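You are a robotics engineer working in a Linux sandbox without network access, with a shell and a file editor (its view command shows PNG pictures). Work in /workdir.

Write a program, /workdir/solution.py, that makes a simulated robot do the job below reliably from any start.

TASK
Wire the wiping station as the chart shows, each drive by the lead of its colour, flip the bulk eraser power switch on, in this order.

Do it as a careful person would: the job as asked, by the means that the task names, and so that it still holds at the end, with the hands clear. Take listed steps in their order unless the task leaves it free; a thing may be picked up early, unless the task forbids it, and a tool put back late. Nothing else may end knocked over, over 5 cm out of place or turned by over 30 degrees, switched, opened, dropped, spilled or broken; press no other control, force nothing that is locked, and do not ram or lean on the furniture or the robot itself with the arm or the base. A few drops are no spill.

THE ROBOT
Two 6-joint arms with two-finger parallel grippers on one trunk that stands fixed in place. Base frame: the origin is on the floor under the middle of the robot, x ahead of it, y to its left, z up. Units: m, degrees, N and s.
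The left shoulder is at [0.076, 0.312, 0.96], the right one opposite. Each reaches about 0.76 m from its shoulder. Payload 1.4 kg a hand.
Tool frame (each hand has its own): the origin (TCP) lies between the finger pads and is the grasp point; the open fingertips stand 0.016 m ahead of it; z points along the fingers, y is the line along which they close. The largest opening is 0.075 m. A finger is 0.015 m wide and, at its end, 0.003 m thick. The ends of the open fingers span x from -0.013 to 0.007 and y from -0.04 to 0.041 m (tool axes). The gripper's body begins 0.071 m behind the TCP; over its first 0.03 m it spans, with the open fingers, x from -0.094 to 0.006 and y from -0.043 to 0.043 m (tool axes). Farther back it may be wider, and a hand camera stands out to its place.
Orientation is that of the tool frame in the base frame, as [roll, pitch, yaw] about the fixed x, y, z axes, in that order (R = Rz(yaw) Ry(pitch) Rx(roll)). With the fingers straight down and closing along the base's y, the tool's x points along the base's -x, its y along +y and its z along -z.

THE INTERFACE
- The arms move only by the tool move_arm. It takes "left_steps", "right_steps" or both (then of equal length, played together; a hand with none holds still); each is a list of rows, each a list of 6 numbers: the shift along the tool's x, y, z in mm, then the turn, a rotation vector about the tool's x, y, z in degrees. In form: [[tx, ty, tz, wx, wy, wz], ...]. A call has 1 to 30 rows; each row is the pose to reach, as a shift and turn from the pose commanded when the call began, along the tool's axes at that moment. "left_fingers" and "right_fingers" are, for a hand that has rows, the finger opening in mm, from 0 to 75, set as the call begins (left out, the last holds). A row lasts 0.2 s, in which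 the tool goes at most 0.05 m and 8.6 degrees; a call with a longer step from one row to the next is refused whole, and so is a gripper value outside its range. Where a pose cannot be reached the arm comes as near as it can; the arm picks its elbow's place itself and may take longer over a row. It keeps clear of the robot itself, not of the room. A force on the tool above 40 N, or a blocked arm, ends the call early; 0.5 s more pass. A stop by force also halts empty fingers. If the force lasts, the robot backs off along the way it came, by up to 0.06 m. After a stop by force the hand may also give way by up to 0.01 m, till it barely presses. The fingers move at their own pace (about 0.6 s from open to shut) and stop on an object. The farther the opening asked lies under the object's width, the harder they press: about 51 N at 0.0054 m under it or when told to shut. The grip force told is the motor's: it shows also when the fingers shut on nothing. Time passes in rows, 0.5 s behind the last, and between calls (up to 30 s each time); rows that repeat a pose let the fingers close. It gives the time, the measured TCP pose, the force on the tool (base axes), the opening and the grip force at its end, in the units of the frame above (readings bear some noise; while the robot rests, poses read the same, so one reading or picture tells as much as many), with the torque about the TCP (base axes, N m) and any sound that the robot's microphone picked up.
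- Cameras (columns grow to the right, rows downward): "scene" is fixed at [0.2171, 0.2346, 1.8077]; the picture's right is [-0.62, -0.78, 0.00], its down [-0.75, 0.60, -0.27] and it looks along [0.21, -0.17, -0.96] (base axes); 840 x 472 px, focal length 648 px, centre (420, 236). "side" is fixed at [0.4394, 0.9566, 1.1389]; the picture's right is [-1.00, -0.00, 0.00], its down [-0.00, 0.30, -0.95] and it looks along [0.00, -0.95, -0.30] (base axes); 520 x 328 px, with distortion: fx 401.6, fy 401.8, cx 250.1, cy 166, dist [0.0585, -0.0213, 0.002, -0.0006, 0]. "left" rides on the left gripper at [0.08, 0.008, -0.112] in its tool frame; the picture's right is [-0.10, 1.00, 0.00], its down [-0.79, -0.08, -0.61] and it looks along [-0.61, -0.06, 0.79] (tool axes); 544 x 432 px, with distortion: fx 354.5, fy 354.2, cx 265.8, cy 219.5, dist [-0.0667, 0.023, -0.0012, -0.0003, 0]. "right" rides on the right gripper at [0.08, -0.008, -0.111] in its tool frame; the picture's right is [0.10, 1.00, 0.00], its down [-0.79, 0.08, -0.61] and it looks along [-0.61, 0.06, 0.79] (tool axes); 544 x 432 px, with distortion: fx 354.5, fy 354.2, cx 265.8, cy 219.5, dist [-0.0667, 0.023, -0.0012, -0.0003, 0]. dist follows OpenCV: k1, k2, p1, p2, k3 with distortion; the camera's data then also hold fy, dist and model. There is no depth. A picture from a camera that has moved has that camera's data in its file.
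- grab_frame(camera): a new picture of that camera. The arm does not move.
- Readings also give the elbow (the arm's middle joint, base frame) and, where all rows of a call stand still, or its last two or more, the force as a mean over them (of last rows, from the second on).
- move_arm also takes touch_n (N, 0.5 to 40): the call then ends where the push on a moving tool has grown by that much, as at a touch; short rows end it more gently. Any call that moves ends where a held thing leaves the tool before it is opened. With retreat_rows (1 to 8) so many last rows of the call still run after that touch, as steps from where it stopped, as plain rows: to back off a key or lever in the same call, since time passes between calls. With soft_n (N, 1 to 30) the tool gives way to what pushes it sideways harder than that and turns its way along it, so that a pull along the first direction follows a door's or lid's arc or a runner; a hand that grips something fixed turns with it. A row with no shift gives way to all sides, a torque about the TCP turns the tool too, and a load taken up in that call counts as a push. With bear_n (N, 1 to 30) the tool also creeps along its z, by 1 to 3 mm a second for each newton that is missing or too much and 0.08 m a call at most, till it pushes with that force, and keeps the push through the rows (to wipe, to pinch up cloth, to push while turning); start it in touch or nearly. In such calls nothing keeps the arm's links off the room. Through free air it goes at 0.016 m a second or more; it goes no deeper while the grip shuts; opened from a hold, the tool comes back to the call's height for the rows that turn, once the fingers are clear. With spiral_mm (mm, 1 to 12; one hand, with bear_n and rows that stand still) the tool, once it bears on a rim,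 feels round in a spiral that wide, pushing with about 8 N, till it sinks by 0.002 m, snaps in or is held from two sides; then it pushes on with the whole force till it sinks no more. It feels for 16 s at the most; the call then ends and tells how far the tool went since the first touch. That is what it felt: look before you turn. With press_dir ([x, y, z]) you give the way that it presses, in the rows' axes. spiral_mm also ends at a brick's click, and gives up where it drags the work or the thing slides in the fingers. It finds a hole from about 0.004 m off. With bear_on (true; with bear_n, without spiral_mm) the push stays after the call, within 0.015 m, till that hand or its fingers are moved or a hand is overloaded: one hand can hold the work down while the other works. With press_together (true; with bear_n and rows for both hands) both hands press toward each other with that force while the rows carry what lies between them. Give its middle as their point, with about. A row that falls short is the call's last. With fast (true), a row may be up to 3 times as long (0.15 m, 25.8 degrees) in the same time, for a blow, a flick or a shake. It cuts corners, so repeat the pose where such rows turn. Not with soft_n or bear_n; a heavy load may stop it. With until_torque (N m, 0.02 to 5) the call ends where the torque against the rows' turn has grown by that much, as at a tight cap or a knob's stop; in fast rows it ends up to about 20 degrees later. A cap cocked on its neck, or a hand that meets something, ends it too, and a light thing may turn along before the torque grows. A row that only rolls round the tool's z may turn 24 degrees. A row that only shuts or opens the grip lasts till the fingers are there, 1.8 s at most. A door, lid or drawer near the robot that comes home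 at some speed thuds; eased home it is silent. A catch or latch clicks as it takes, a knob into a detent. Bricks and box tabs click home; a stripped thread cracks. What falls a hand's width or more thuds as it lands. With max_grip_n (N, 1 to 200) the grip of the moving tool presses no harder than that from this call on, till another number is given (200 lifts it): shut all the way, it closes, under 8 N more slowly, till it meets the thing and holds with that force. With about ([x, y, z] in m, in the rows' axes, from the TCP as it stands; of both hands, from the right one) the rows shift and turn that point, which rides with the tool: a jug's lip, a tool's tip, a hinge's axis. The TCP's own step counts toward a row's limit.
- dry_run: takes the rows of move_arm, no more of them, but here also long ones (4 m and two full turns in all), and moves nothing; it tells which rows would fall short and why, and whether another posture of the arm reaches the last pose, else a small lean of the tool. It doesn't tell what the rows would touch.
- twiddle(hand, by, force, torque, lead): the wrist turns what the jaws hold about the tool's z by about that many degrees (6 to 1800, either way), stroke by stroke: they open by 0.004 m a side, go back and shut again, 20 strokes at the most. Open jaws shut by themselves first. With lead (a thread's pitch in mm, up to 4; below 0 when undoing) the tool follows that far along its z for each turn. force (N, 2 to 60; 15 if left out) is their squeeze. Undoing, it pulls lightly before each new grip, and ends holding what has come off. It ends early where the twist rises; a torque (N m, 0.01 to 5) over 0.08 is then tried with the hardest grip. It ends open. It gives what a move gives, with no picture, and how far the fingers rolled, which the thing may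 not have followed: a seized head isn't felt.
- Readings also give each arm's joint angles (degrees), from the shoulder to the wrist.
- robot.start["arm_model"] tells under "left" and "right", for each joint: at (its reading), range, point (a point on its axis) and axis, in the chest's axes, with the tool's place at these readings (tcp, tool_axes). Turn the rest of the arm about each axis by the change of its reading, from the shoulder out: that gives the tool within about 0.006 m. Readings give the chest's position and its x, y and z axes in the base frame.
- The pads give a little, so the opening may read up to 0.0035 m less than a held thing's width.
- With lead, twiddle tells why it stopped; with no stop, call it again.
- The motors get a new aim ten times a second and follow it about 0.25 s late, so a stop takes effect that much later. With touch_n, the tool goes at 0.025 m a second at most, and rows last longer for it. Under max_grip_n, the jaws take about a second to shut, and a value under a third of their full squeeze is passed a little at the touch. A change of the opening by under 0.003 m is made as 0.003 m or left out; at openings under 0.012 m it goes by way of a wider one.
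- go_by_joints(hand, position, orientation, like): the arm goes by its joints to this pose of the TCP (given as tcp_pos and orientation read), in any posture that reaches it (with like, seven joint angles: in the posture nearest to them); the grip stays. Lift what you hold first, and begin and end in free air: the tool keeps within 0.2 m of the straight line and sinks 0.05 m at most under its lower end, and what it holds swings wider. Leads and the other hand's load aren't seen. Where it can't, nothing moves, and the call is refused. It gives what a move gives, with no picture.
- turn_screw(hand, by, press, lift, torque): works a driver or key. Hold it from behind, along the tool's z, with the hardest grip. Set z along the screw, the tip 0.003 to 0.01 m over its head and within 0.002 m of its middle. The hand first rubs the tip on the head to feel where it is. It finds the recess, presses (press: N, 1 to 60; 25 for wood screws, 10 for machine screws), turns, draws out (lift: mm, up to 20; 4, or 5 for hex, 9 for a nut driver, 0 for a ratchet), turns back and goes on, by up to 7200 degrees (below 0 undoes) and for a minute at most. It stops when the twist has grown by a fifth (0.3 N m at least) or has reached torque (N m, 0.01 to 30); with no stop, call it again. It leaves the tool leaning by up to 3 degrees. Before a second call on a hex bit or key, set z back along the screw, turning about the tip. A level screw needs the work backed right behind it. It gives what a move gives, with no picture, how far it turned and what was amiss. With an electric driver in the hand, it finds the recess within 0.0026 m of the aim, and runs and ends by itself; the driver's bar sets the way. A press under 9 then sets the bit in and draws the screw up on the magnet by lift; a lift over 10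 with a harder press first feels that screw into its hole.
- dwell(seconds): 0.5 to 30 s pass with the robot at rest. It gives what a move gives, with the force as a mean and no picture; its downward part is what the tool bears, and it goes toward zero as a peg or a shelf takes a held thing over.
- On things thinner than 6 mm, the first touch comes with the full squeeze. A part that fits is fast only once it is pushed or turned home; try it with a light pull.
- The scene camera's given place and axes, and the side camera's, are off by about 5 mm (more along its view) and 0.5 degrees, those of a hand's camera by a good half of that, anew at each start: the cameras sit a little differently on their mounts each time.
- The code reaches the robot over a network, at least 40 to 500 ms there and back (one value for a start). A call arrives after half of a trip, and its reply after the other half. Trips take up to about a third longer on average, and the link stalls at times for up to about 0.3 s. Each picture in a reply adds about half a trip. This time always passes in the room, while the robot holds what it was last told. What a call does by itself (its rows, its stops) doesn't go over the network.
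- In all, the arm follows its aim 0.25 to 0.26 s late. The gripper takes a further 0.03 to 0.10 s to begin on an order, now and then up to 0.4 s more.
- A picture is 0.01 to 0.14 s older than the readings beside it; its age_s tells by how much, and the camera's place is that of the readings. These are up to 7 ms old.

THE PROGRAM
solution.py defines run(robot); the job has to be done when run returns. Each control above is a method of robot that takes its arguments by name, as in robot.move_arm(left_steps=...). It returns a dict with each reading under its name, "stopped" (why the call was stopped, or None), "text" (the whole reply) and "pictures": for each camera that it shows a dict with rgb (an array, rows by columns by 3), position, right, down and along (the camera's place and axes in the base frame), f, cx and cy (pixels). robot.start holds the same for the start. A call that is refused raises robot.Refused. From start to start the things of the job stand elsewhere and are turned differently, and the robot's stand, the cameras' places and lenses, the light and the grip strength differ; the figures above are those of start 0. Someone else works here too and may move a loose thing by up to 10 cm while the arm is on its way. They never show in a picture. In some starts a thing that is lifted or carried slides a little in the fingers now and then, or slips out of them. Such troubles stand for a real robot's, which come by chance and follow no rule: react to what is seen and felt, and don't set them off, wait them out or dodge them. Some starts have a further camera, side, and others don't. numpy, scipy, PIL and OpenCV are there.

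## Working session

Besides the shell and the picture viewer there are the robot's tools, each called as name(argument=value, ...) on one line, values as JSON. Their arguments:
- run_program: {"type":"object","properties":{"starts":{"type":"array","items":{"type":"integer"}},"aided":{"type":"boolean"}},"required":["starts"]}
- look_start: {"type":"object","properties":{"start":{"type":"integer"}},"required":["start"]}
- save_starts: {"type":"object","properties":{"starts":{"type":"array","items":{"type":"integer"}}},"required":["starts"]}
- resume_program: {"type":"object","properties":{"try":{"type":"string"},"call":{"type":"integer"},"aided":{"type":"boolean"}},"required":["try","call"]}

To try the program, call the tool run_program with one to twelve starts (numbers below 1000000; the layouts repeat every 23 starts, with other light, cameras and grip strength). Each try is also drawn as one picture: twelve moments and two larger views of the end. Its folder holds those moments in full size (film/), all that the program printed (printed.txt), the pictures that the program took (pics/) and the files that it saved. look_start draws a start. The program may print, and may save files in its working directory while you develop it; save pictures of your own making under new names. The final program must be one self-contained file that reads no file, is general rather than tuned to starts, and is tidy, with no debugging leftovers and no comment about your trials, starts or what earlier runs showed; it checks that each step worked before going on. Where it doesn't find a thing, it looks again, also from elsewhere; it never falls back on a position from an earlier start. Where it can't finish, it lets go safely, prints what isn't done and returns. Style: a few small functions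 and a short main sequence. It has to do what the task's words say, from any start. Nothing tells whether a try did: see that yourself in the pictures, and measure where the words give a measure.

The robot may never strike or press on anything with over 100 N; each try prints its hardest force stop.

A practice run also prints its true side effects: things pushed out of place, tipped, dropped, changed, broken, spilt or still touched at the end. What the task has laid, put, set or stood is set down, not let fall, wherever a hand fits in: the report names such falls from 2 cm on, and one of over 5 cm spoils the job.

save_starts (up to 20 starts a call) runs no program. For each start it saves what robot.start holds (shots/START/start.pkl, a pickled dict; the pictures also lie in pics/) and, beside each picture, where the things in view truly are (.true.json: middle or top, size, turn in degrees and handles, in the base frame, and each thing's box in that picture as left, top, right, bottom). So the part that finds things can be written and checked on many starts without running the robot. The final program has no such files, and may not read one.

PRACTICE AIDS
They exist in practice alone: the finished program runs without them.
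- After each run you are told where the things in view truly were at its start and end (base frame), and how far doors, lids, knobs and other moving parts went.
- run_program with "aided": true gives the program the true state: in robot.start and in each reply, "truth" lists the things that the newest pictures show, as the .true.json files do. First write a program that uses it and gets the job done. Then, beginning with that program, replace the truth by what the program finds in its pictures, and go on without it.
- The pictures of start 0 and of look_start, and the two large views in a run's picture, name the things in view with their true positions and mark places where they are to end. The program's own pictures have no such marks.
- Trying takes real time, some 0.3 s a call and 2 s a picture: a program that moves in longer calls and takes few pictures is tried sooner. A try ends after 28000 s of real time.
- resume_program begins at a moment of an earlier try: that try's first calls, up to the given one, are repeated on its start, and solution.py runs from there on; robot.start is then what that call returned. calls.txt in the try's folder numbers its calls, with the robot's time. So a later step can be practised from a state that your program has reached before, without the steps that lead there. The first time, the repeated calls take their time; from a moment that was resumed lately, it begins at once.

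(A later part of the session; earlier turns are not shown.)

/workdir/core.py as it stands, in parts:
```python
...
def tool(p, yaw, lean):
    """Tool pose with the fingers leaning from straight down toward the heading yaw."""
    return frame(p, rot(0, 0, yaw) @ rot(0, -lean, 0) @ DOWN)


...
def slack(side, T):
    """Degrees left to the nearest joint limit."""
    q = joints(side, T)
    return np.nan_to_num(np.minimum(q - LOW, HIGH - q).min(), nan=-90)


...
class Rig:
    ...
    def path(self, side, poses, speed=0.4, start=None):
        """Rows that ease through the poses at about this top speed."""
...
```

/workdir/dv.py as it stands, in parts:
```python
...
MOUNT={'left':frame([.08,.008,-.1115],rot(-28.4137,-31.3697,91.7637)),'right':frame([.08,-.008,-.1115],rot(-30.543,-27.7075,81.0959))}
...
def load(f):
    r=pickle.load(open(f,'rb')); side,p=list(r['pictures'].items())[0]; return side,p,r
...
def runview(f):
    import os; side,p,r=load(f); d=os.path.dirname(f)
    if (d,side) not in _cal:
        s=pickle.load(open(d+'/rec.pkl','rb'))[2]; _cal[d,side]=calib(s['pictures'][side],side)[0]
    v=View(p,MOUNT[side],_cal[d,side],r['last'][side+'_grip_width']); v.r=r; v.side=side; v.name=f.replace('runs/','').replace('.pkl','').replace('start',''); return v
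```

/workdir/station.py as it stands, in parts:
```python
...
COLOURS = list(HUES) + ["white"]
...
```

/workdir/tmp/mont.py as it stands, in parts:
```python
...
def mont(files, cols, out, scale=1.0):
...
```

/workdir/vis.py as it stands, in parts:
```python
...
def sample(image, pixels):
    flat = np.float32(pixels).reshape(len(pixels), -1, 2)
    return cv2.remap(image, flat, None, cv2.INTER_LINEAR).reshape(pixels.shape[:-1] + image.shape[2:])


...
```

```bash
cd /workdir && cat solution.py && echo ------------- && cat runs/016_start1/solution.py && echo ------------- && cat runs/015_start4/solution.py && echo ---- && cat tmp/p1.py tmp/p2.py tmp/show.py tmp/mont.py
```

```text
import sys
sys.path.insert(0,'/workdir')
from core import *
from devx import *
def viewpoint(side,point):
    best=[]
    for yaw in (0,-15,15,-30,30):
        for lean in (0,10,20,30,40):
            for far in (0.3,0.35,0.4):
                T=tool([0,0,0],yaw,lean); T[:3,3]=np.array(point)-T[:3,:3]@(np.array([.08,0,-.112])+far*np.array([-.38,0,.925]))
                if slack(side,T)>8: best.append((abs(yaw)/30+lean/20+far*10,yaw,lean,far,T))
    b=min(best,key=lambda b:b[0]); print(side,point,b[:4],b[4][:3,3]); return b[4]
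def run(robot):
    tolog(); rb=Rec(robot); rig=Rig(rb)
    home={s:tool([0.30,SIGN[s]*0.30,1.0],0,0) for s in SIDES}
    Y={'left':.33,'right':-.26}
    for k,x in enumerate((.42,.62)):
        rig.play({s:rig.path(s,[home[s]]*(k==0)+[viewpoint(s,[x,Y[s],.74])]) for s in SIDES},{s:0 for s in SIDES})
        for s in SIDES: rb.snap(s,f'lead{k}')
    rig.move('right',home['right'])
    for s in SIDES:
        g=SIGN[s]
        for tag,T in [('chart',tool([0.46,g*0.1,1.04],-g*10,42)),('S2',tool([0.39,0,0.96],0,22)),('S1',tool([0.40,0,0.90],0,42)),('rack',tool([0.56,g*0.06,0.90],0,54)),('hub',tool([0.44,g*0.04,0.83],0,54))]:
            print(tag,slack(s,T))
            rig.move(s,*([tool([0.43,g*0.05,0.90],0,54)] if tag=='hub' else []),T); rb.snap(s,tag)
        rig.move(s,tool([0.38,g*0.1,0.92],0,40),home[s])
-------------
import sys
sys.path.insert(0,'/workdir')
from core import *
from devx import *
GRIP=np.array([-0.0065,0,0.011])
def find(rb,col,cams):
    for c in cams:
        rb.snap(c,'t')
        if rb.plugs(col): return rb.plugs(col)
def hang(rb,col,B,tag):
    rb.snap(B,tag); P=rb.plugs(col)
    if not P or min(t['centre'][2] for t in P)>1.0: rb.snap('scene',tag); P=rb.plugs(col)
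    t=min(P,key=lambda t:t['centre'][2]); print('   hang',tag,t['centre'],t['yaw'],t['tilt']); return t
def catch(rb,rig,col,B,errs,tag):
    s=SIGN[B]; t=hang(rb,col,B,tag+'a')
    yaw=(t['yaw']-90+s*60+90)%180-90-s*60
    def G(c,yw,back=0):
        T=tool([0,0,0],yw,54); T[:3,3]=np.array(c)-T[:3,:3]@GRIP-rot(0,0,yw)@[back,0,0]; return T
    print('yaw',yaw,slack(B,G(t['centre'],yaw)))
    for k,dy in enumerate((-30,30)):
        if slack(B,G(t['centre'],yaw+dy,.04))>3: rig.move(B,G(t['centre'],yaw+dy,.04)); t=hang(rb,col,B,tag+f'v{k}')
    for e in errs:
        yw=yaw+e
        if slack(B,G(t['centre'],yw,.04))<3: continue
        rig.move(B,G(t['centre'],yw,.04),fingers=50); t=hang(rb,col,B,tag+'b')
        rig.move(B,G(np.array(t['centre'])+[0,0,.003],yw),settle=True,speed=.15); t0=hang(rb,col,B,tag+'c')
        w=rig.grip(B,0); t1=hang(rb,col,B,tag+'d'); T=rig.pose(B)
        hy=np.degrees(np.arctan2(T[1,1],T[0,1]))
        print('  ERR',e,'width',w,'yaw before/after',round((t0['yaw']-hy+90)%180-90),round((t1['yaw']-hy+90)%180-90),'in tool',(at(inv(T),t1['centre'])*1000).round(1))
        if e!=0: rig.grip(B,50); rig.move(B,G(t['centre'],yw,.04))
def run(robot):
    tolog(); rb=Rec(robot); rig=Rig(rb)
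    import os; n=int(os.getcwd().split('start')[-1]); col={0:'red',1:'yellow',3:'blue',4:'white',5:'green',6:'red'}[n]
    import json,glob
    P=[t for f in glob.glob(f'/workdir/shots/{n}/pics/*.true.json') for t in json.load(open(f))['things'] if t['name']==col+' drive plug']
    t=min(P,key=lambda t:t['centre'][0]); A='left' if t['centre'][1]>0 else 'right'; B=OTHER[A]; s=SIGN[A]
    hd=(t['yaw']+270)%360-180; p=np.array(t['centre'])-rot(0,0,hd)@[0.05,0,0.004]; best=[]
    for off in range(-50,51,10):
        for lean in (0,10,20,30,40):
            T=tool(p,hd+off,lean)@frame([-.005,0,-.016])
            if min(slack(A,frame([0,0,dz])@T) for dz in (0,.06))>12: best.append((abs(off)+lean*.1,off,lean,T))
    _,off,lean,T=min(best,key=lambda b:b[0]); print(col,A,p,hd,off,lean)
    up=lambda T,z: frame([0,0,z])@T
    rig.play({A:rig.path(A,[up(T,.06)]),B:rig.path(B,[tool([0.38,-s*0.16,0.92],s*70,54)])},{A:30,B:50})
    rb.snap(A,'hover'); rb.snap(B,'bg')
    rig.move(A,up(T,.025),settle=True); rb.snap(A,'low')
    rig.play({A:rig.path(A,[up(T,-.002)],.1)+[pushing(A,up(T,-.002),[0,0,.016],[0,0,-2])]}); rb.snap(A,'down')
    print('pinch',rig.grip(A,0)); rb.snap(A,'shut')
    hold=lambda h: tool([0.38,0,1.15],-SIGN[h]*70,62)
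    mid=tool([0.42,s*0.25,1.10],-s*60,55)
    rig.move(A,up(T,.06),mid,hold(A),speed=.25); rb.snap('scene','h'); rb.dwell(seconds=1); rb.snap(A,'held')
    catch(rb,rig,col,B,(20,-35,0),'1'); rb.snap('scene','c')
    rig.grip(A,40); rig.move(A,rig.aimed(A)@frame([0,0,-.05]),tool([0.36,s*0.2,1.1],-s*70,62))
    rig.play({B:rig.path(B,[hold(B)],.2),A:rig.path(A,[tool([0.38,s*0.16,0.92],-s*70,54)])}); rb.dwell(seconds=1); rb.snap('scene','h2'); rb.snap(B,'held')
    catch(rb,rig,col,A,(-20,10,0),'2'); rb.snap('scene','c2')
-------------
import sys, os
sys.path.insert(0,'/workdir')
from dev3 import *
def run(robot):
    tolog(); t0=time.time()
    d=Dev(robot); L=Arm(d,'left'); rng=np.random.default_rng(1)
    R0=toolR(4,54); p=np.array([0.5796,0.0659,0.8725]); L.cp,L.cR=p,R0
    tip=np.array([0.0132,0,0.0222]); S=np.array([0.585,0.0697,0.844]); Y=rv([0,0,4])
    def Q(t,R,F=(0,0,0)):
        q=ik('left',t-R@tip,R); return q+loadq('left',q,Y@np.array(F,float),tip)
    def tilt(roll,pitch): return Y@rv([roll,0,0])@rv([0,pitch,0])@Y.T@R0
    def show(n,R):
        r=d.snap('left',n); t=min(plugs(r,'green'),key=lambda t:np.linalg.norm(t['centre']-S))
        ax=L.pose()[1]@R0.T@[0,0,1]; e=(np.array(t['centre'])-ax*0.0215-S)*1000
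        print('   ',n,'tip err',e.round(1),'read',((L.pose()[0]+L.pose()[1]@tip-S)*1000).round(1),'tilt',t['tilt'],'yaw',t['yaw'],round(time.time()-t0),d.last['t']); return e
    for k,(roll,pitch,oy) in enumerate([(0,0,0),(0,0,1.5),(0,0,-1.5),(0,-5,0),(0,-5,1.5),(0,-5,-1.5),(8,-4,2),(8,-4,3.5),(8,0,2),(8,0,3.5)]):
        R=tilt(roll,pitch)   # roll>0: the -y end is low
        off=np.array([0.0035,oy/1000,0]); print(k,roll,pitch,off*1000)
        t=S+off+[0.003,-0.001,0.0]
        settle(L,t+[0,0,0.007]-R@tip,R)
        rowsq(L,[Q(t,R,[0,0,-f]) for f in (0,2,4,4)],quiet=True); show(f'{k}a',R)
        r=rowsq(L,[Q(t,R,[-f,0,-4]) for f in (3,5,7,9,11,13,13)]+[Q(t-[0.004,0,0],R,[0,0,-4])],quiet=True); e=show(f'{k}b',R)
        t=t-[0.004,0,0]
        if roll:
            r=rowsq(L,[Q(t,R,[0,-2.5,-f]) for f in (4,0,0,6,0,0,6,0,0,6)],quiet=True); print(txt(r)); show(f'{k}c',R)
        r=rowsq(L,[Q(t,tilt(roll*(1-a),pitch*(1-a)),[0,0,-4-5*a]) for a in (.33,.66,1)]+[Q(t,R0,[0,0,-9])]*2+[Q(t,R0,[0,0,-2])],quiet=True); print(txt(r)); e=show(f'{k}d',R0)
        for f in (4,7,10):
            if e[2]<-1: rowsq(L,[Q(t,R0,[0,0,f])]*2+[Q(t+[0,0,0.01],R0)],quiet=True); e=show('x',R0)
        rowsq(L,[Q(t+[0,0,0.015],R0)],quiet=True)
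----
import sys; sys.path.insert(0,'/workdir')
from dv import *
COL={1:'yellow',3:'blue',4:'white',6:'red'}
def plugdata(pats=('v0','v1','b','c')):
    out=[]
    for n,col in COL.items():
        for f in sorted(glob.glob(f'runs/016_start{n}/p*_[lr][12]*.pkl')):
            if not any(f.endswith(p+'.pkl') for p in pats): continue
            v=runview(f); tr=v.r['truth']; tr=tr['things'] if isinstance(tr,dict) else tr
            P=[t for t in tr if t['name']==col+' drive plug']
            if not P: continue
            t=min(P,key=lambda t:norm(t['centre']-v.hand[:3,3]))
            if norm(t['centre']-v.hand[:3,3])>.1: continue
            v.t=t; v.col=col; d=t['centre']-v.eye[:3,3]; v.rel=(t['yaw']-90-np.degrees(np.arctan2(d[1],d[0]))+90)%180-90; out.append(v)
    return out
if __name__=='__main__':
    V=plugdata(); print(len(V))
    mont([Draw(v,2,.75).crop(v.pixels(np.array(v.t['centre'])),170,300).text(v.name[4:]).text(f'{v.rel:.0f}',30).im for v in V][:50],10,'tmp/a.png',1)
import sys; sys.path.insert(0,'/workdir'); sys.path.insert(0,'/workdir/tmp')
from p1 import *
def cone(z0,r0,z1,r1): 
    a=np.radians(np.arange(0,360,30)); return np.array([[r*np.cos(t),r*np.sin(t),z] for z,r in ((z0,r0),(z1,r1)) for t in a])/1000
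def parts(P,col):
    P=np.array(P)*1000
    return [(block([-P[0],-P[1],P[2]],[P[0],P[1],P[3]],P[4]),col),(block([-P[5],-P[6],P[7]],[P[5],P[6],P[2]+2],P[8]),'metal'),(cone(P[3],P[9],P[10],P[11]),col),(cone(P[10],P[12],38,P[12]),col)]
P=np.array([5,8.5,-12.5,11.5,1.5,2.25,6,-21.5,.7,3.5,21.5,2.5,1.75])/1000
V=[v for v in plugdata() if v.name not in('016_3/p054_r2b','016_4/p018_l1v0','016_3/p052_r2v0')]; Ts=[]; keep=[]
for v in V:
    T0=frame(v.t['centre'],rot(0,0,v.t['yaw']-90)); best=(None,0)
    for dy in (-.012,0,.012):
      for dz in (-.012,0,.012):
        T,q=fit(v,parts(P,v.col),frame(v.hand[:3,1]*dy+[0,0,dz])@T0,[.006]*3+[5,5,1],(25,10,4))
        if q>best[1]: best=T,q
    Ts.append(best[0]); v.q=best[1]
print(np.round([v.q for v in V],2))
P,X,Ts=bundle(V,Ts,lambda P,i:parts(P,V[i].col),P,[1e-3,1e-5,1e-3,1e-3,1e-3,1e-3,1e-3,1e-5,1e-3,1e-3,1e-3,1e-3,1e-3],[.004]*3+[3,3,2],(3,3,2,2,2,2),verbose=True)
pickle.dump(({v.name:T for v,T in zip(V,Ts)},P),open('tmp/plugs.pkl','wb'))
mont([drawfit(Draw(v,2,.75),parts(P,v.col),T).crop(v.pixels(T[:3,3]),170,300).text(v.name[4:]).text(f'{v.q:.2f}',30).im for v,T in zip(V,Ts)],10,'tmp/a.png',1)
import sys,pickle,cv2,glob,numpy as np
sys.path.insert(0,'/workdir/tmp')
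from mont import mont
def img(f,flip=True):
    r=pickle.load(open(f,'rb')); k,p=list(r['pictures'].items())[0]; im=p['rgb'][...,::-1]
    if flip and k in('left','right'): im=im[::-1,::-1]
    im=im.copy()
    if k=='scene': im=cv2.resize(im,(544,306),interpolation=cv2.INTER_AREA)
    cv2.putText(im,f.replace('runs/','').replace('.pkl',''),(3,14),0,.5,(0,0,0),3); cv2.putText(im,f.replace('runs/','').replace('.pkl',''),(3,14),0,.5,(0,255,255),1)
    return im
if __name__=='__main__':
    mont([img(f) for f in sys.argv[3:]],int(sys.argv[1]),'/workdir/tmp/a.png',float(sys.argv[2]))
import cv2, sys, numpy as np
def mont(files, cols, out, scale=1.0):
    ims=[cv2.imread(f) if isinstance(f,str) else f for f in files]
    h=max(i.shape[0] for i in ims); w=max(i.shape[1] for i in ims)
    rows=(len(ims)+cols-1)//cols
    M=np.zeros((rows*h,cols*w,3),np.uint8)
    for k,i in enumerate(ims):
        M[k//cols*h:k//cols*h+i.shape[0],k%cols*w:k%cols*w+i.shape[1]]=i
    if scale!=1: M=cv2.resize(M,None,fx=scale,fy=scale,interpolation=cv2.INTER_AREA if scale<1 else cv2.INTER_CUBIC)
    cv2.imwrite(out,M)
if __name__=='__main__':
    mont(sys.argv[4:],int(sys.argv[2]),sys.argv[1],float(sys.argv[3]))
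```

View /workdir/start0/pics/000_scene.png

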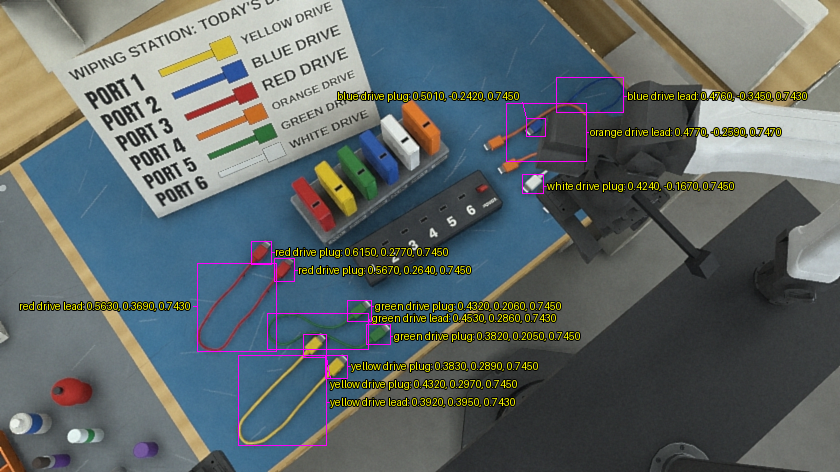

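View /workdir/start0/pics/000_side.png

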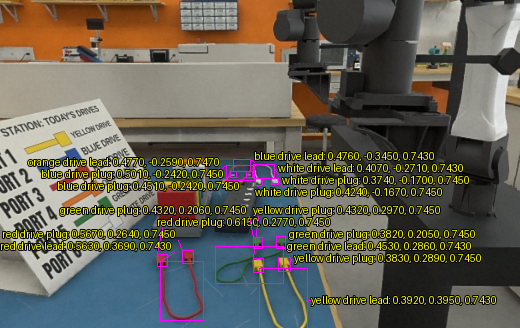

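```bash
cd /workdir && ls runs/016_start4/*.pkl | xargs -n1 basename | tr '\n' ' ' && python3 tmp/show.py 4 0.7 runs/016_start4/p*_?1a.pkl runs/016_start4/p*_?1v0.pkl runs/016_start4/p*_?1v1.pkl $(ls runs/016_start4/p*_?1b.pkl | tail -1) runs/016_start4/p*_?2a.pkl runs/016_start4/p*_?2v0.pkl $(ls runs/016_start4/p*_?2b.pkl | tail -1) $(ls runs/016_start4/p*_?2d.pkl | tail -1)
```

```text
p004_rhover.pkl p005_lbg.pkl p007_rlow.pkl p009_rdown.pkl p011_rshut.pkl p013_sh.pkl p015_rheld.pkl p016_l1a.pkl p018_l1v0.pkl p020_l1v1.pkl p022_l1b.pkl p024_l1c.pkl p026_l1d.pkl p030_l1b.pkl p032_l1c.pkl p034_l1d.pkl p038_l1b.pkl p040_l1c.pkl p042_l1d.pkl p043_sc.pkl p048_sh2.pkl p049_lheld.pkl p050_r2a.pkl p052_r2v0.pkl p054_r2b.pkl p056_r2c.pkl p058_r2d.pkl p062_r2b.pkl p064_r2c.pkl p066_r2d.pkl p067_sc2.pkl rec.pkl 
```

View /workdir/tmp/a.png

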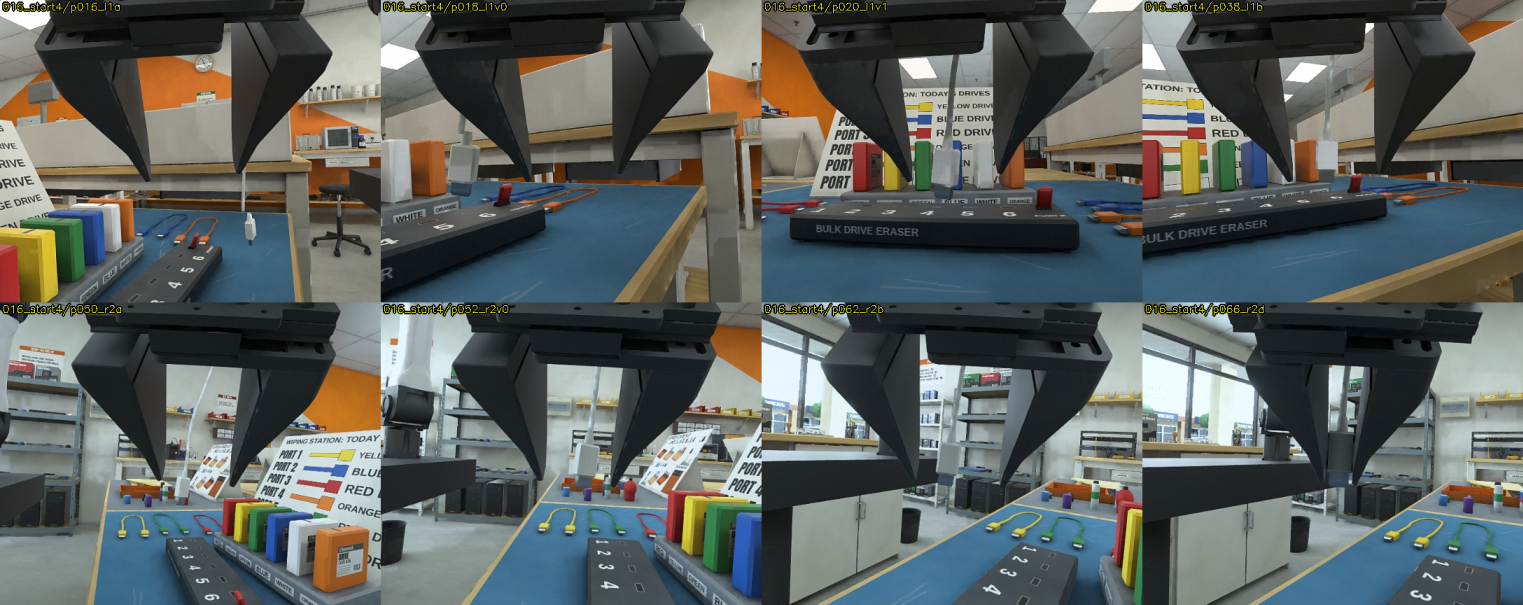

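```bash
cd /workdir
cat tmp/s1.py | head -40; python3 - <<'E'
import json,glob
for n in (0,5):
    seen=set()
    for f in glob.glob(f'/workdir/shots/{n}/pics/*.true.json'):
        for t in json.load(open(f))['things']:
            if t['name'] not in seen: seen.add(t['name']); print(n,{k:v for k,v in t.items() if k!='box'})
E
ls shots | wc -l; ls shots/5/pics
```

```text
import sys; sys.path.insert(0,'/workdir')
from dv import *
def top(v,x0,x1,y0,y1,z=.742,res=.001):
    X,Y=np.meshgrid(np.arange(x1,x0,-res),np.arange(y1,y0,-res),indexing='ij'); U=v.pixels(np.dstack([X,Y,X*0+z])); return (sample(v.rgb,U)*(.4+.6*sample(v.free,U))[...,None])[...,::-1].astype('u1')
ims=[]
for n in (0,1,3,4,5,6,7,8,9,10):
  for tag in ('llead0','rlead0','llead1','rlead1'):
    v=runview(glob.glob(f'runs/017_start{n}/p*_{tag}.pkl')[0]); x=.42 if '0' in tag else .62; y=.33 if tag[0]=='l' else -.26
    im=top(v,x-.13,x+.15,y-.24,y+.24); cv2.putText(im,f'{n}',(3,14),0,.5,(0,255,255),1); ims.append(im)
mont(ims[:24],4,'tmp/a.png',.9)
0 {'name': 'red drive lead', 'centre': [0.563, 0.369, 0.743], 'corners': [[0.61, 0.296, 0.745], [0.56, 0.437, 0.742], [0.523, 0.422, 0.742], [0.562, 0.282, 0.745]], 'top_z': 0.745}
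0 {'name': 'red drive plug', 'centre': [0.567, 0.264, 0.745], 'size': [0.017, 0.01, 0.043], 'yaw': -164.0, 'tilt': 90, 'foot_top_z': [0.74, 0.75]}
0 {'name': 'yellow drive lead', 'centre': [0.392, 0.395, 0.743], 'corners': [[0.429, 0.316, 0.745], [0.399, 0.465, 0.742], [0.37, 0.462, 0.742], [0.38, 0.309, 0.745]], 'top_z': 0.745}
0 {'name': 'yellow drive plug', 'centre': [0.383, 0.289, 0.745], 'size': [0.017, 0.01, 0.043], 'yaw': -172.0, 'tilt': 90, 'foot_top_z': [0.74, 0.75]}
0 {'name': 'green drive lead', 'centre': [0.453, 0.286, 0.743], 'corners': [[0.508, 0.323, 0.742], [0.485, 0.345, 0.742], [0.382, 0.224, 0.745], [0.431, 0.226, 0.745]], 'top_z': 0.745}
0 {'name': 'green drive plug', 'centre': [0.382, 0.205, 0.745], 'size': [0.017, 0.01, 0.043], 'yaw': -178.0, 'tilt': 90, 'foot_top_z': [0.74, 0.75]}
0 {'name': 'blue drive lead', 'centre': [0.476, -0.345, 0.743], 'corners': [[0.492, -0.411, 0.742], [0.501, -0.261, 0.745], [0.451, -0.262, 0.745], [0.457, -0.41, 0.742]], 'top_z': 0.745}
0 {'name': 'blue drive plug', 'centre': [0.451, -0.242, 0.745], 'size': [0.017, 0.01, 0.043], 'yaw': 0.0, 'tilt': 90, 'foot_top_z': [0.74, 0.75]}
0 {'name': 'white drive lead', 'centre': [0.407, -0.271, 0.743], 'corners': [[0.436, -0.331, 0.742], [0.425, -0.186, 0.745], [0.375, -0.19, 0.745], [0.397, -0.336, 0.742]], 'top_z': 0.745}
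0 {'name': 'white drive plug', 'centre': [0.374, -0.17, 0.745], 'size': [0.017, 0.01, 0.043], 'yaw': 4.0, 'tilt': 90, 'foot_top_z': [0.74, 0.75]}
0 {'name': 'orange drive lead', 'centre': [0.477, -0.259, 0.747], 'corners': [[0.518, -0.184, 0.745], [0.469, -0.175, 0.745], [0.441, -0.312, 0.747], [0.493, -0.318, 0.746]], 'top_z': 0.753}
5 {'name': 'red drive lead', 'centre': [0.634, 0.377, 0.743], 'corners': [[0.669, 0.298, 0.745], [0.641, 0.445, 0.742], [0.603, 0.436, 0.742], [0.619, 0.292, 0.745]], 'top_z': 0.745}
5 {'name': 'red drive plug', 'centre': [0.621, 0.272, 0.745], 'size': [0.017, 0.01, 0.043], 'yaw': -173.0, 'tilt': 90, 'foot_top_z': [0.74, 0.75]}
5 {'name': 'yellow drive lead', 'centre': [0.418, 0.391, 0.743], 'corners': [[0.452, 0.453, 0.742], [0.424, 0.461, 0.742], [0.373, 0.317, 0.745], [0.421, 0.304, 0.745]], 'top_z': 0.745}
5 {'name': 'yellow drive plug', 'centre': [0.368, 0.298, 0.745], 'size': [0.017, 0.01, 0.043], 'yaw': 165.0, 'tilt': 90, 'foot_top_z': [0.74, 0.75]}
5 {'name': 'green drive lead', 'centre': [0.501, 0.372, 0.743], 'corners': [[0.525, 0.288, 0.745], [0.513, 0.44, 0.742], [0.48, 0.439, 0.742], [0.475, 0.289, 0.745]], 'top_z': 0.745}
5 {'name': 'green drive plug', 'centre': [0.475, 0.269, 0.745], 'size': [0.017, 0.01, 0.043], 'yaw': 179.0, 'tilt': 90, 'foot_top_z': [0.74, 0.75]}
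5 {'name': 'blue drive lead', 'centre': [0.6, -0.276, 0.743], 'corners': [[0.617, -0.342, 0.742], [0.622, -0.192, 0.745], [0.572, -0.194, 0.745], [0.582, -0.342, 0.742]], 'top_z': 0.745}
5 {'name': 'blue drive plug', 'centre': [0.572, -0.174, 0.745], 'size': [0.017, 0.01, 0.043], 'yaw': 2.0, 'tilt': 90, 'foot_top_z': [0.74, 0.75]}
5 {'name': 'white drive lead', 'centre': [0.403, -0.28, 0.743], 'corners': [[0.439, -0.201, 0.745], [0.389, -0.194, 0.745], [0.381, -0.342, 0.742], [0.419, -0.345, 0.742]], 'top_z': 0.745}
5 {'name': 'white drive plug', 'centre': [0.392, -0.175, 0.745], 'size': [0.017, 0.01, 0.043], 'yaw': -8.0, 'tilt': 90, 'foot_top_z': [0.74, 0.75]}
5 {'name': 'orange drive lead', 'centre': [0.521, -0.275, 0.743], 'corners': [[0.546, -0.336, 0.742], [0.538, -0.19, 0.745], [0.488, -0.195, 0.745], [0.507, -0.342, 0.742]], 'top_z': 0.745}
23
000_left.json
000_left.png
000_left.true.json
000_right.json
000_right.png
000_right.true.json
000_scene.json
000_scene.png
000_scene.true.json
000_side.json
000_side.png
000_side.true.json
```

```bash
cd /workdir && python3 - <<'E'
import sys; sys.path.insert(0,'tmp')
from mont import mont
import cv2,json,numpy as np,pickle
ims=[]
for n in range(23):
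    s=pickle.load(open(f'shots/{n}/start.pkl','rb')); p=s['pictures']['scene']
    X,Y=np.meshgrid(np.arange(0.98,0.26,-.003),np.arange(0.6,-0.55,-.003),indexing='ij')
    P=np.dstack([X,Y,X*0+.743])-p['position']; c=P@np.array([p['right'],p['down'],p['along']]).T
    u=(c[...,0]/c[...,2]*p['f']+p['cx']).astype('f4'); v=(c[...,1]/c[...,2]*p.get('fy',p['f'])+p['cy']).astype('f4')
    im=cv2.remap(p['rgb'][...,::-1].copy(),u,v,cv2.INTER_LINEAR); cv2.putText(im,str(n),(3,14),0,.5,(0,255,255),1); ims.append(im)
mont(ims,5,'tmp/a.png',1)
E
```

```text
(no output)
```

View /workdir/tmp/a.png

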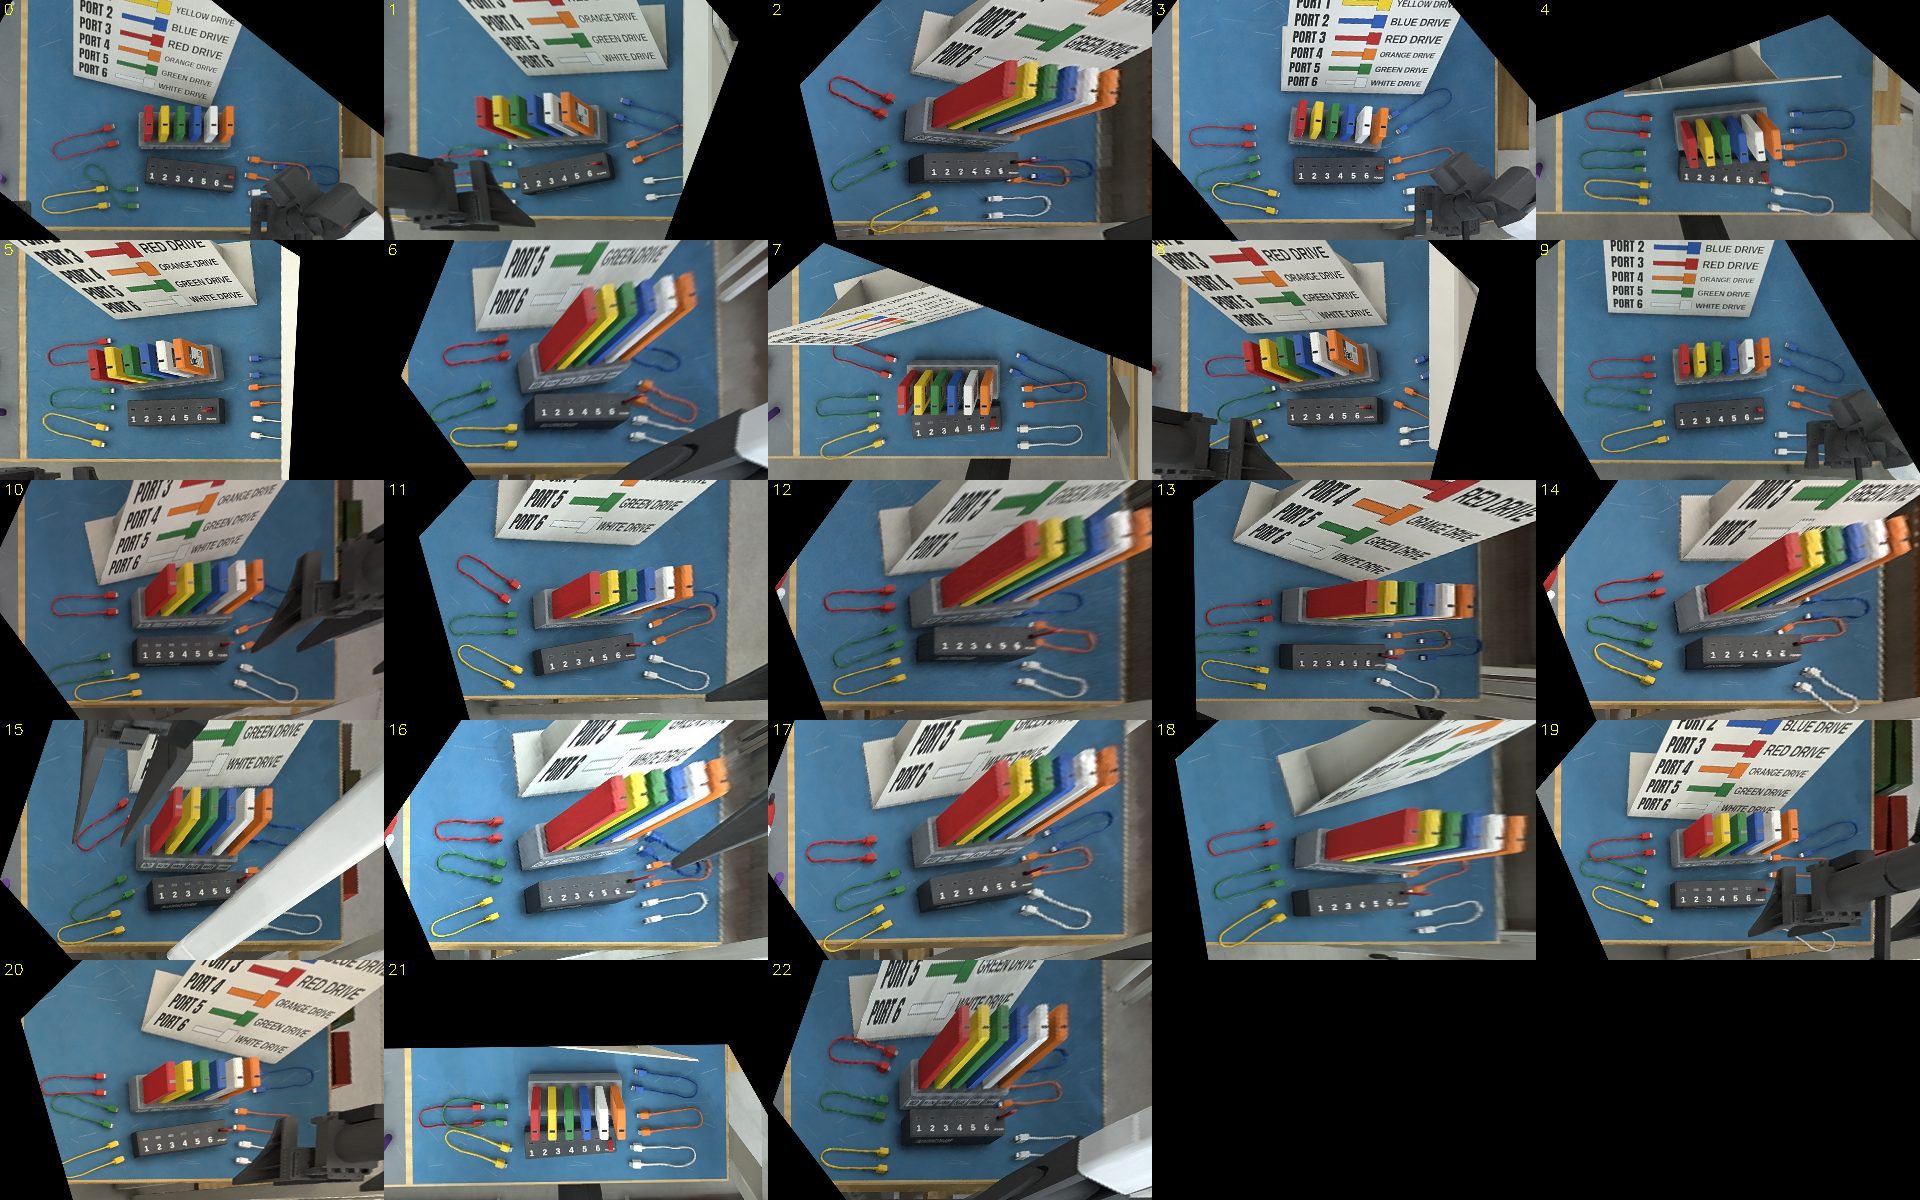

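```bash
cd /workdir && cat > leads.py <<'E'
from station import *

MAT = np.array([76, 126, 156])
PAINTS = {"red": (200, 50, 52), "orange": (235, 130, 55), "yellow": (230, 205, 65), "green": (62, 140, 78),
          "blue": (60, 100, 190), "white": (225, 228, 228)}


def disc(size):
    return cv2.getStructuringElement(cv2.MORPH_ELLIPSE, (size, size))


def table_map(views, low, high, height):
    """The table's points in steps of 1 mm, the lead colour seen at each (0: mat, -1: other, -2: hidden)."""
    x, y = np.mgrid[low[0]:high[0]:0.001, low[1]:high[1]:0.001]
    points = np.dstack([x, y, np.full_like(x, height + 0.003)])
    rgb, seen = np.zeros(points.shape, np.float32), np.zeros(x.shape, bool)
    for view in views:
        pixels = view.pixels(points)
        shown, free = sample(view.rgb, pixels), sample(view.free, pixels) > 0.99
        bluish = free & (shown[..., 2] > 1.25 * shown[..., 0] + 5)
        if bluish.any():
            rgb[free & ~seen] = (shown * MAT / np.median(shown[bluish], 0))[free & ~seen]
            seen |= free
    samples = [(s * MAT, 0) for s in np.linspace(0.45, 1.25, 9)] + [(np.full(3, grey), -1) for grey in range(0, 160, 25)]
    samples += [(s * (a * np.array(PAINTS[colour]) + (1 - a) * MAT), k + 1) for k, colour in enumerate(COLOURS)
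                for a in (1.15, 1, 0.8, 0.6) for s in (0.7, 0.85, 1, 1.15)]
    weigh = np.float32([[0.2, 0.2, 0.2], [0.7, -0.7, 0], [0.4, 0.4, -0.8]]).T
    known = np.float32([colour for colour, _ in samples]) @ weigh
    labels = np.array([label for _, label in samples])[(rgb @ weigh @ known.T - (known ** 2).sum(1) / 2).argmax(2)]
    bulky = cv2.dilate(cv2.morphologyEx(np.uint8(seen & (labels != 0)), cv2.MORPH_OPEN, disc(33)), disc(11))
    return points, np.where(seen, np.where(bulky, -1, labels), -2), rgb
E
cat > tmp/l1.py <<'E'
import sys; sys.path.insert(0,'/workdir')
from dv import *
from leads import *
PAL=np.array([(76,126,156)]+[PAINTS[c] for c in COLOURS]+[(0,0,0),(90,90,90)]); PAL[0]=(20,40,50)
def pic(lab,rgb): return np.uint8(np.vstack([rgb.clip(0,255)[::-1,::-1],PAL[lab][::-1,::-1]])[...,::-1]).copy()
if __name__=='__main__':
  ims=[]
  for n in map(int,sys.argv[1:]):
    for tag in ('llead0','rlead0','llead1','rlead1'):
      v=runview(glob.glob(f'runs/017_start{n}/p*_{tag}.pkl')[0]); x=.42 if '0' in tag else .62; y=.33 if tag[0]=='l' else -.26
      t=time.time(); P,lab,rgb=table_map([v],(x-.12,y-.2),(x+.1,y+.2),TABLE); t=time.time()-t
      im=pic(lab,rgb); cv2.putText(im,f'{n}',(3,14),0,.5,(0,255,255),1); ims.append(im)
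  print(t); mont(ims,4,'tmp/a.png',1)
E
python3 tmp/l1.py 0 1 3
```

```text
0.023016691207885742
```

View /workdir/tmp/a.png

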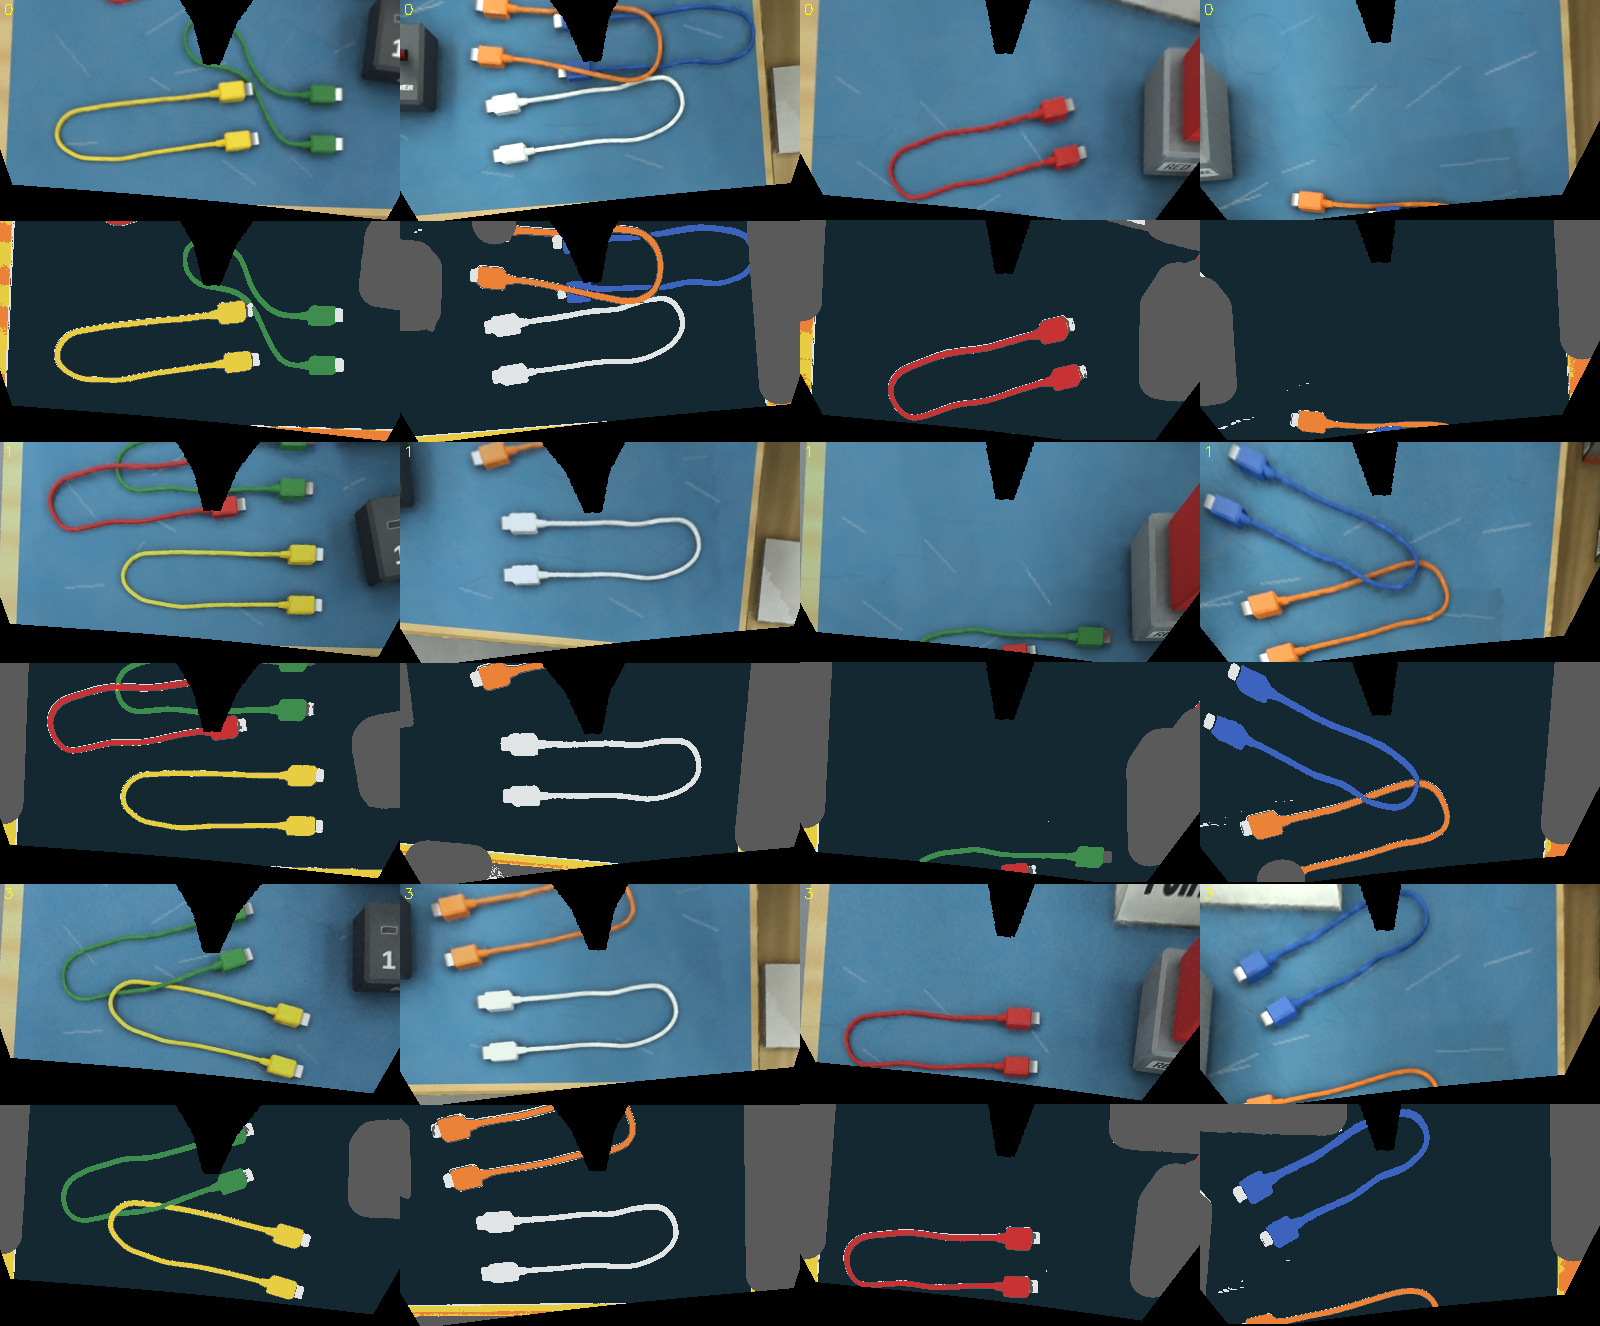

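```bash
cd /workdir && cat > tmp/k1.py <<'E'
import sys; sys.path.insert(0,'/workdir')
from dv import *
def rng(f,vals):
    ok=[v for v in vals if f(v)]; return (ok[0],ok[-1]) if ok else None
print('look poses: max camera z')
for side,cy in (('left',.42),('right',-.34)):
  for x in (.44,.47,.5):
    for yaw in (70,80,90):
      out=[]
      for lean in (-20,-10,0,10):
        def T(z):
            T=tool([0,0,0],-SIGN[side]*yaw,lean); T[:3,3]=np.array([x,cy,z])-T[:3,:3]@MOUNT[side][:3,3]; return T
        out.append(rng(lambda z:slack(side,T(z))>4,np.arange(.9,1.3,.01).round(2)))
      print(side,x,yaw,[o and float(o[1]) for o in out])
print('hang places: heading ranges for left arm (catch z .82,.88 lean54; look z .9 lean 30; hold z 1.13 lean 62, 75)')
for x in (.38,.42,.46):
  for y in (.25,.2,0,-.15,-.2,-.25):
    print(x,y,[rng(lambda h:slack('left',tool([x,y,z],h,l))>5,range(-150,150,5)) for z,l in ((.82,54),(.88,54),(.9,30),(1.13,50),(1.13,62),(1.13,75),(1.18,75))])
print('insertion slack, right arm')
for x,z in ((.45,.8),(.49,.8),(.56,.875),(.6,.875)):
  for y in (0,.05,.1,.15,.19): print(x,y,[round(slack('right',tool([x,y,z],h,54))) for h in (-15,0,15)],end=' | ')
  print()
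E
python3 tmp/k1.py
```

```text
look poses: max camera z
left 0.44 70 [1.09, 1.08, 1.08, 1.08]
left 0.44 80 [1.12, 1.11, 1.09, 1.08]
left 0.44 90 [1.15, 1.12, 1.1, 1.08]
left 0.47 70 [1.06, 1.06, 1.06, 1.06]
left 0.47 80 [1.1, 1.09, 1.07, 1.06]
left 0.47 90 [1.13, 1.11, 1.09, 1.07]
left 0.5 70 [1.03, 1.03, 1.03, 1.03]
left 0.5 80 [1.07, 1.06, 1.05, 1.04]
left 0.5 90 [1.11, 1.09, 1.07, 1.05]
right 0.44 70 [1.06, 1.07, 1.08, 1.08]
right 0.44 80 [1.09, 1.09, 1.09, 1.09]
right 0.44 90 [1.12, 1.11, 1.1, 1.09]
right 0.47 70 [1.03, 1.04, 1.05, 1.06]
right 0.47 80 [1.07, 1.07, 1.07, 1.07]
right 0.47 90 [1.1, 1.09, 1.08, 1.07]
right 0.5 70 [0.99, 1.01, 1.02, 1.03]
right 0.5 80 [1.04, 1.04, 1.04, 1.04]
right 0.5 90 [1.08, 1.07, 1.06, 1.05]
hang places: heading ranges for left arm (catch z .82,.88 lean54; look z .9 lean 30; hold z 1.13 lean 62, 75)
0.38 0.25 [(-90, 75), (-90, 75), (-110, 90), (-60, 45), (-65, 50), (-65, 50), (-65, 45)]
0.38 0.2 [(-100, 65), (-100, 65), (-120, 85), (-70, 35), (-75, 40), (-75, 40), (-75, 40)]
0.38 0 [(-130, 45), (-130, 45), (-140, 55), (-95, 5), (-100, 15), (-105, 20), (-105, 15)]
0.38 -0.15 [(-130, 20), (-125, 15), (-105, -5), None, (-95, -15), (-110, 0), (-100, -10)]
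0.38 -0.2 [(-120, 5), (-115, 0), None, None, (-80, -35), (-105, -10), (-90, -25)]
0.38 -0.25 [(-110, -10), (-105, -15), None, None, None, (-90, -25), (-70, -50)]
0.42 0.25 [(-95, 75), (-95, 75), (-110, 95), (-60, 45), (-65, 50), (-70, 55), (-65, 50)]
0.42 0.2 [(-100, 70), (-100, 70), (-115, 85), (-70, 40), (-75, 45), (-75, 45), (-75, 45)]
0.42 0 [(-130, 50), (-125, 45), (-130, 50), (-85, 5), (-95, 15), (-105, 25), (-100, 20)]
0.42 -0.15 [(-120, 15), (-115, 15), (-80, -25), None, (-85, -20), (-100, 0), (-90, -10)]
0.42 -0.2 [(-110, 0), (-105, 0), None, None, None, (-95, -15), (-80, -30)]
0.42 -0.25 [(-95, -15), (-95, -20), None, None, None, (-80, -35), None]
0.46 0.25 [(-95, 80), (-95, 80), (-110, 95), (-60, 45), (-65, 50), (-70, 55), (-65, 50)]
0.46 0.2 [(-100, 75), (-100, 75), (-115, 90), (-65, 40), (-75, 45), (-75, 50), (-75, 45)]
0.46 0 [(-120, 45), (-115, 45), (-115, 40), (-75, 0), (-90, 15), (-100, 25), (-95, 20)]
0.46 -0.15 [(-110, 10), (-105, 10), None, None, (-65, -30), (-95, -5), (-80, -15)]
0.46 -0.2 [(-100, -5), (-95, -10), None, None, None, (-80, -20), (-55, -50)]
0.46 -0.25 [(-80, -25), (-75, -30), None, None, None, None, None]
insertion slack, right arm
0.45 0 [41, 52, 57] | 0.45 0.05 [39, 49, 61] | 0.45 0.1 [38, 47, 58] | 0.45 0.15 [14, 45, 56] | 0.45 0.19 [-90, 25, 48] | 
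0.49 0 [43, 54, 66] | 0.49 0.05 [41, 51, 64] | 0.49 0.1 [39, 49, 61] | 0.49 0.15 [-90, 38, 55] | 0.49 0.19 [-90, -90, 36] | 
0.56 0 [47, 59, 72] | 0.56 0.05 [32, 53, 62] | 0.56 0.1 [-90, 30, 46] | 0.56 0.15 [-90, -90, 16] | 0.56 0.19 [-90, -90, -90] | 
0.6 0 [38, 54, 61] | 0.6 0.05 [-90, 36, 48] | 0.6 0.1 [-90, -90, 25] | 0.6 0.15 [-90, -90, -90] | 0.6 0.19 [-90, -90, -90] | 
```

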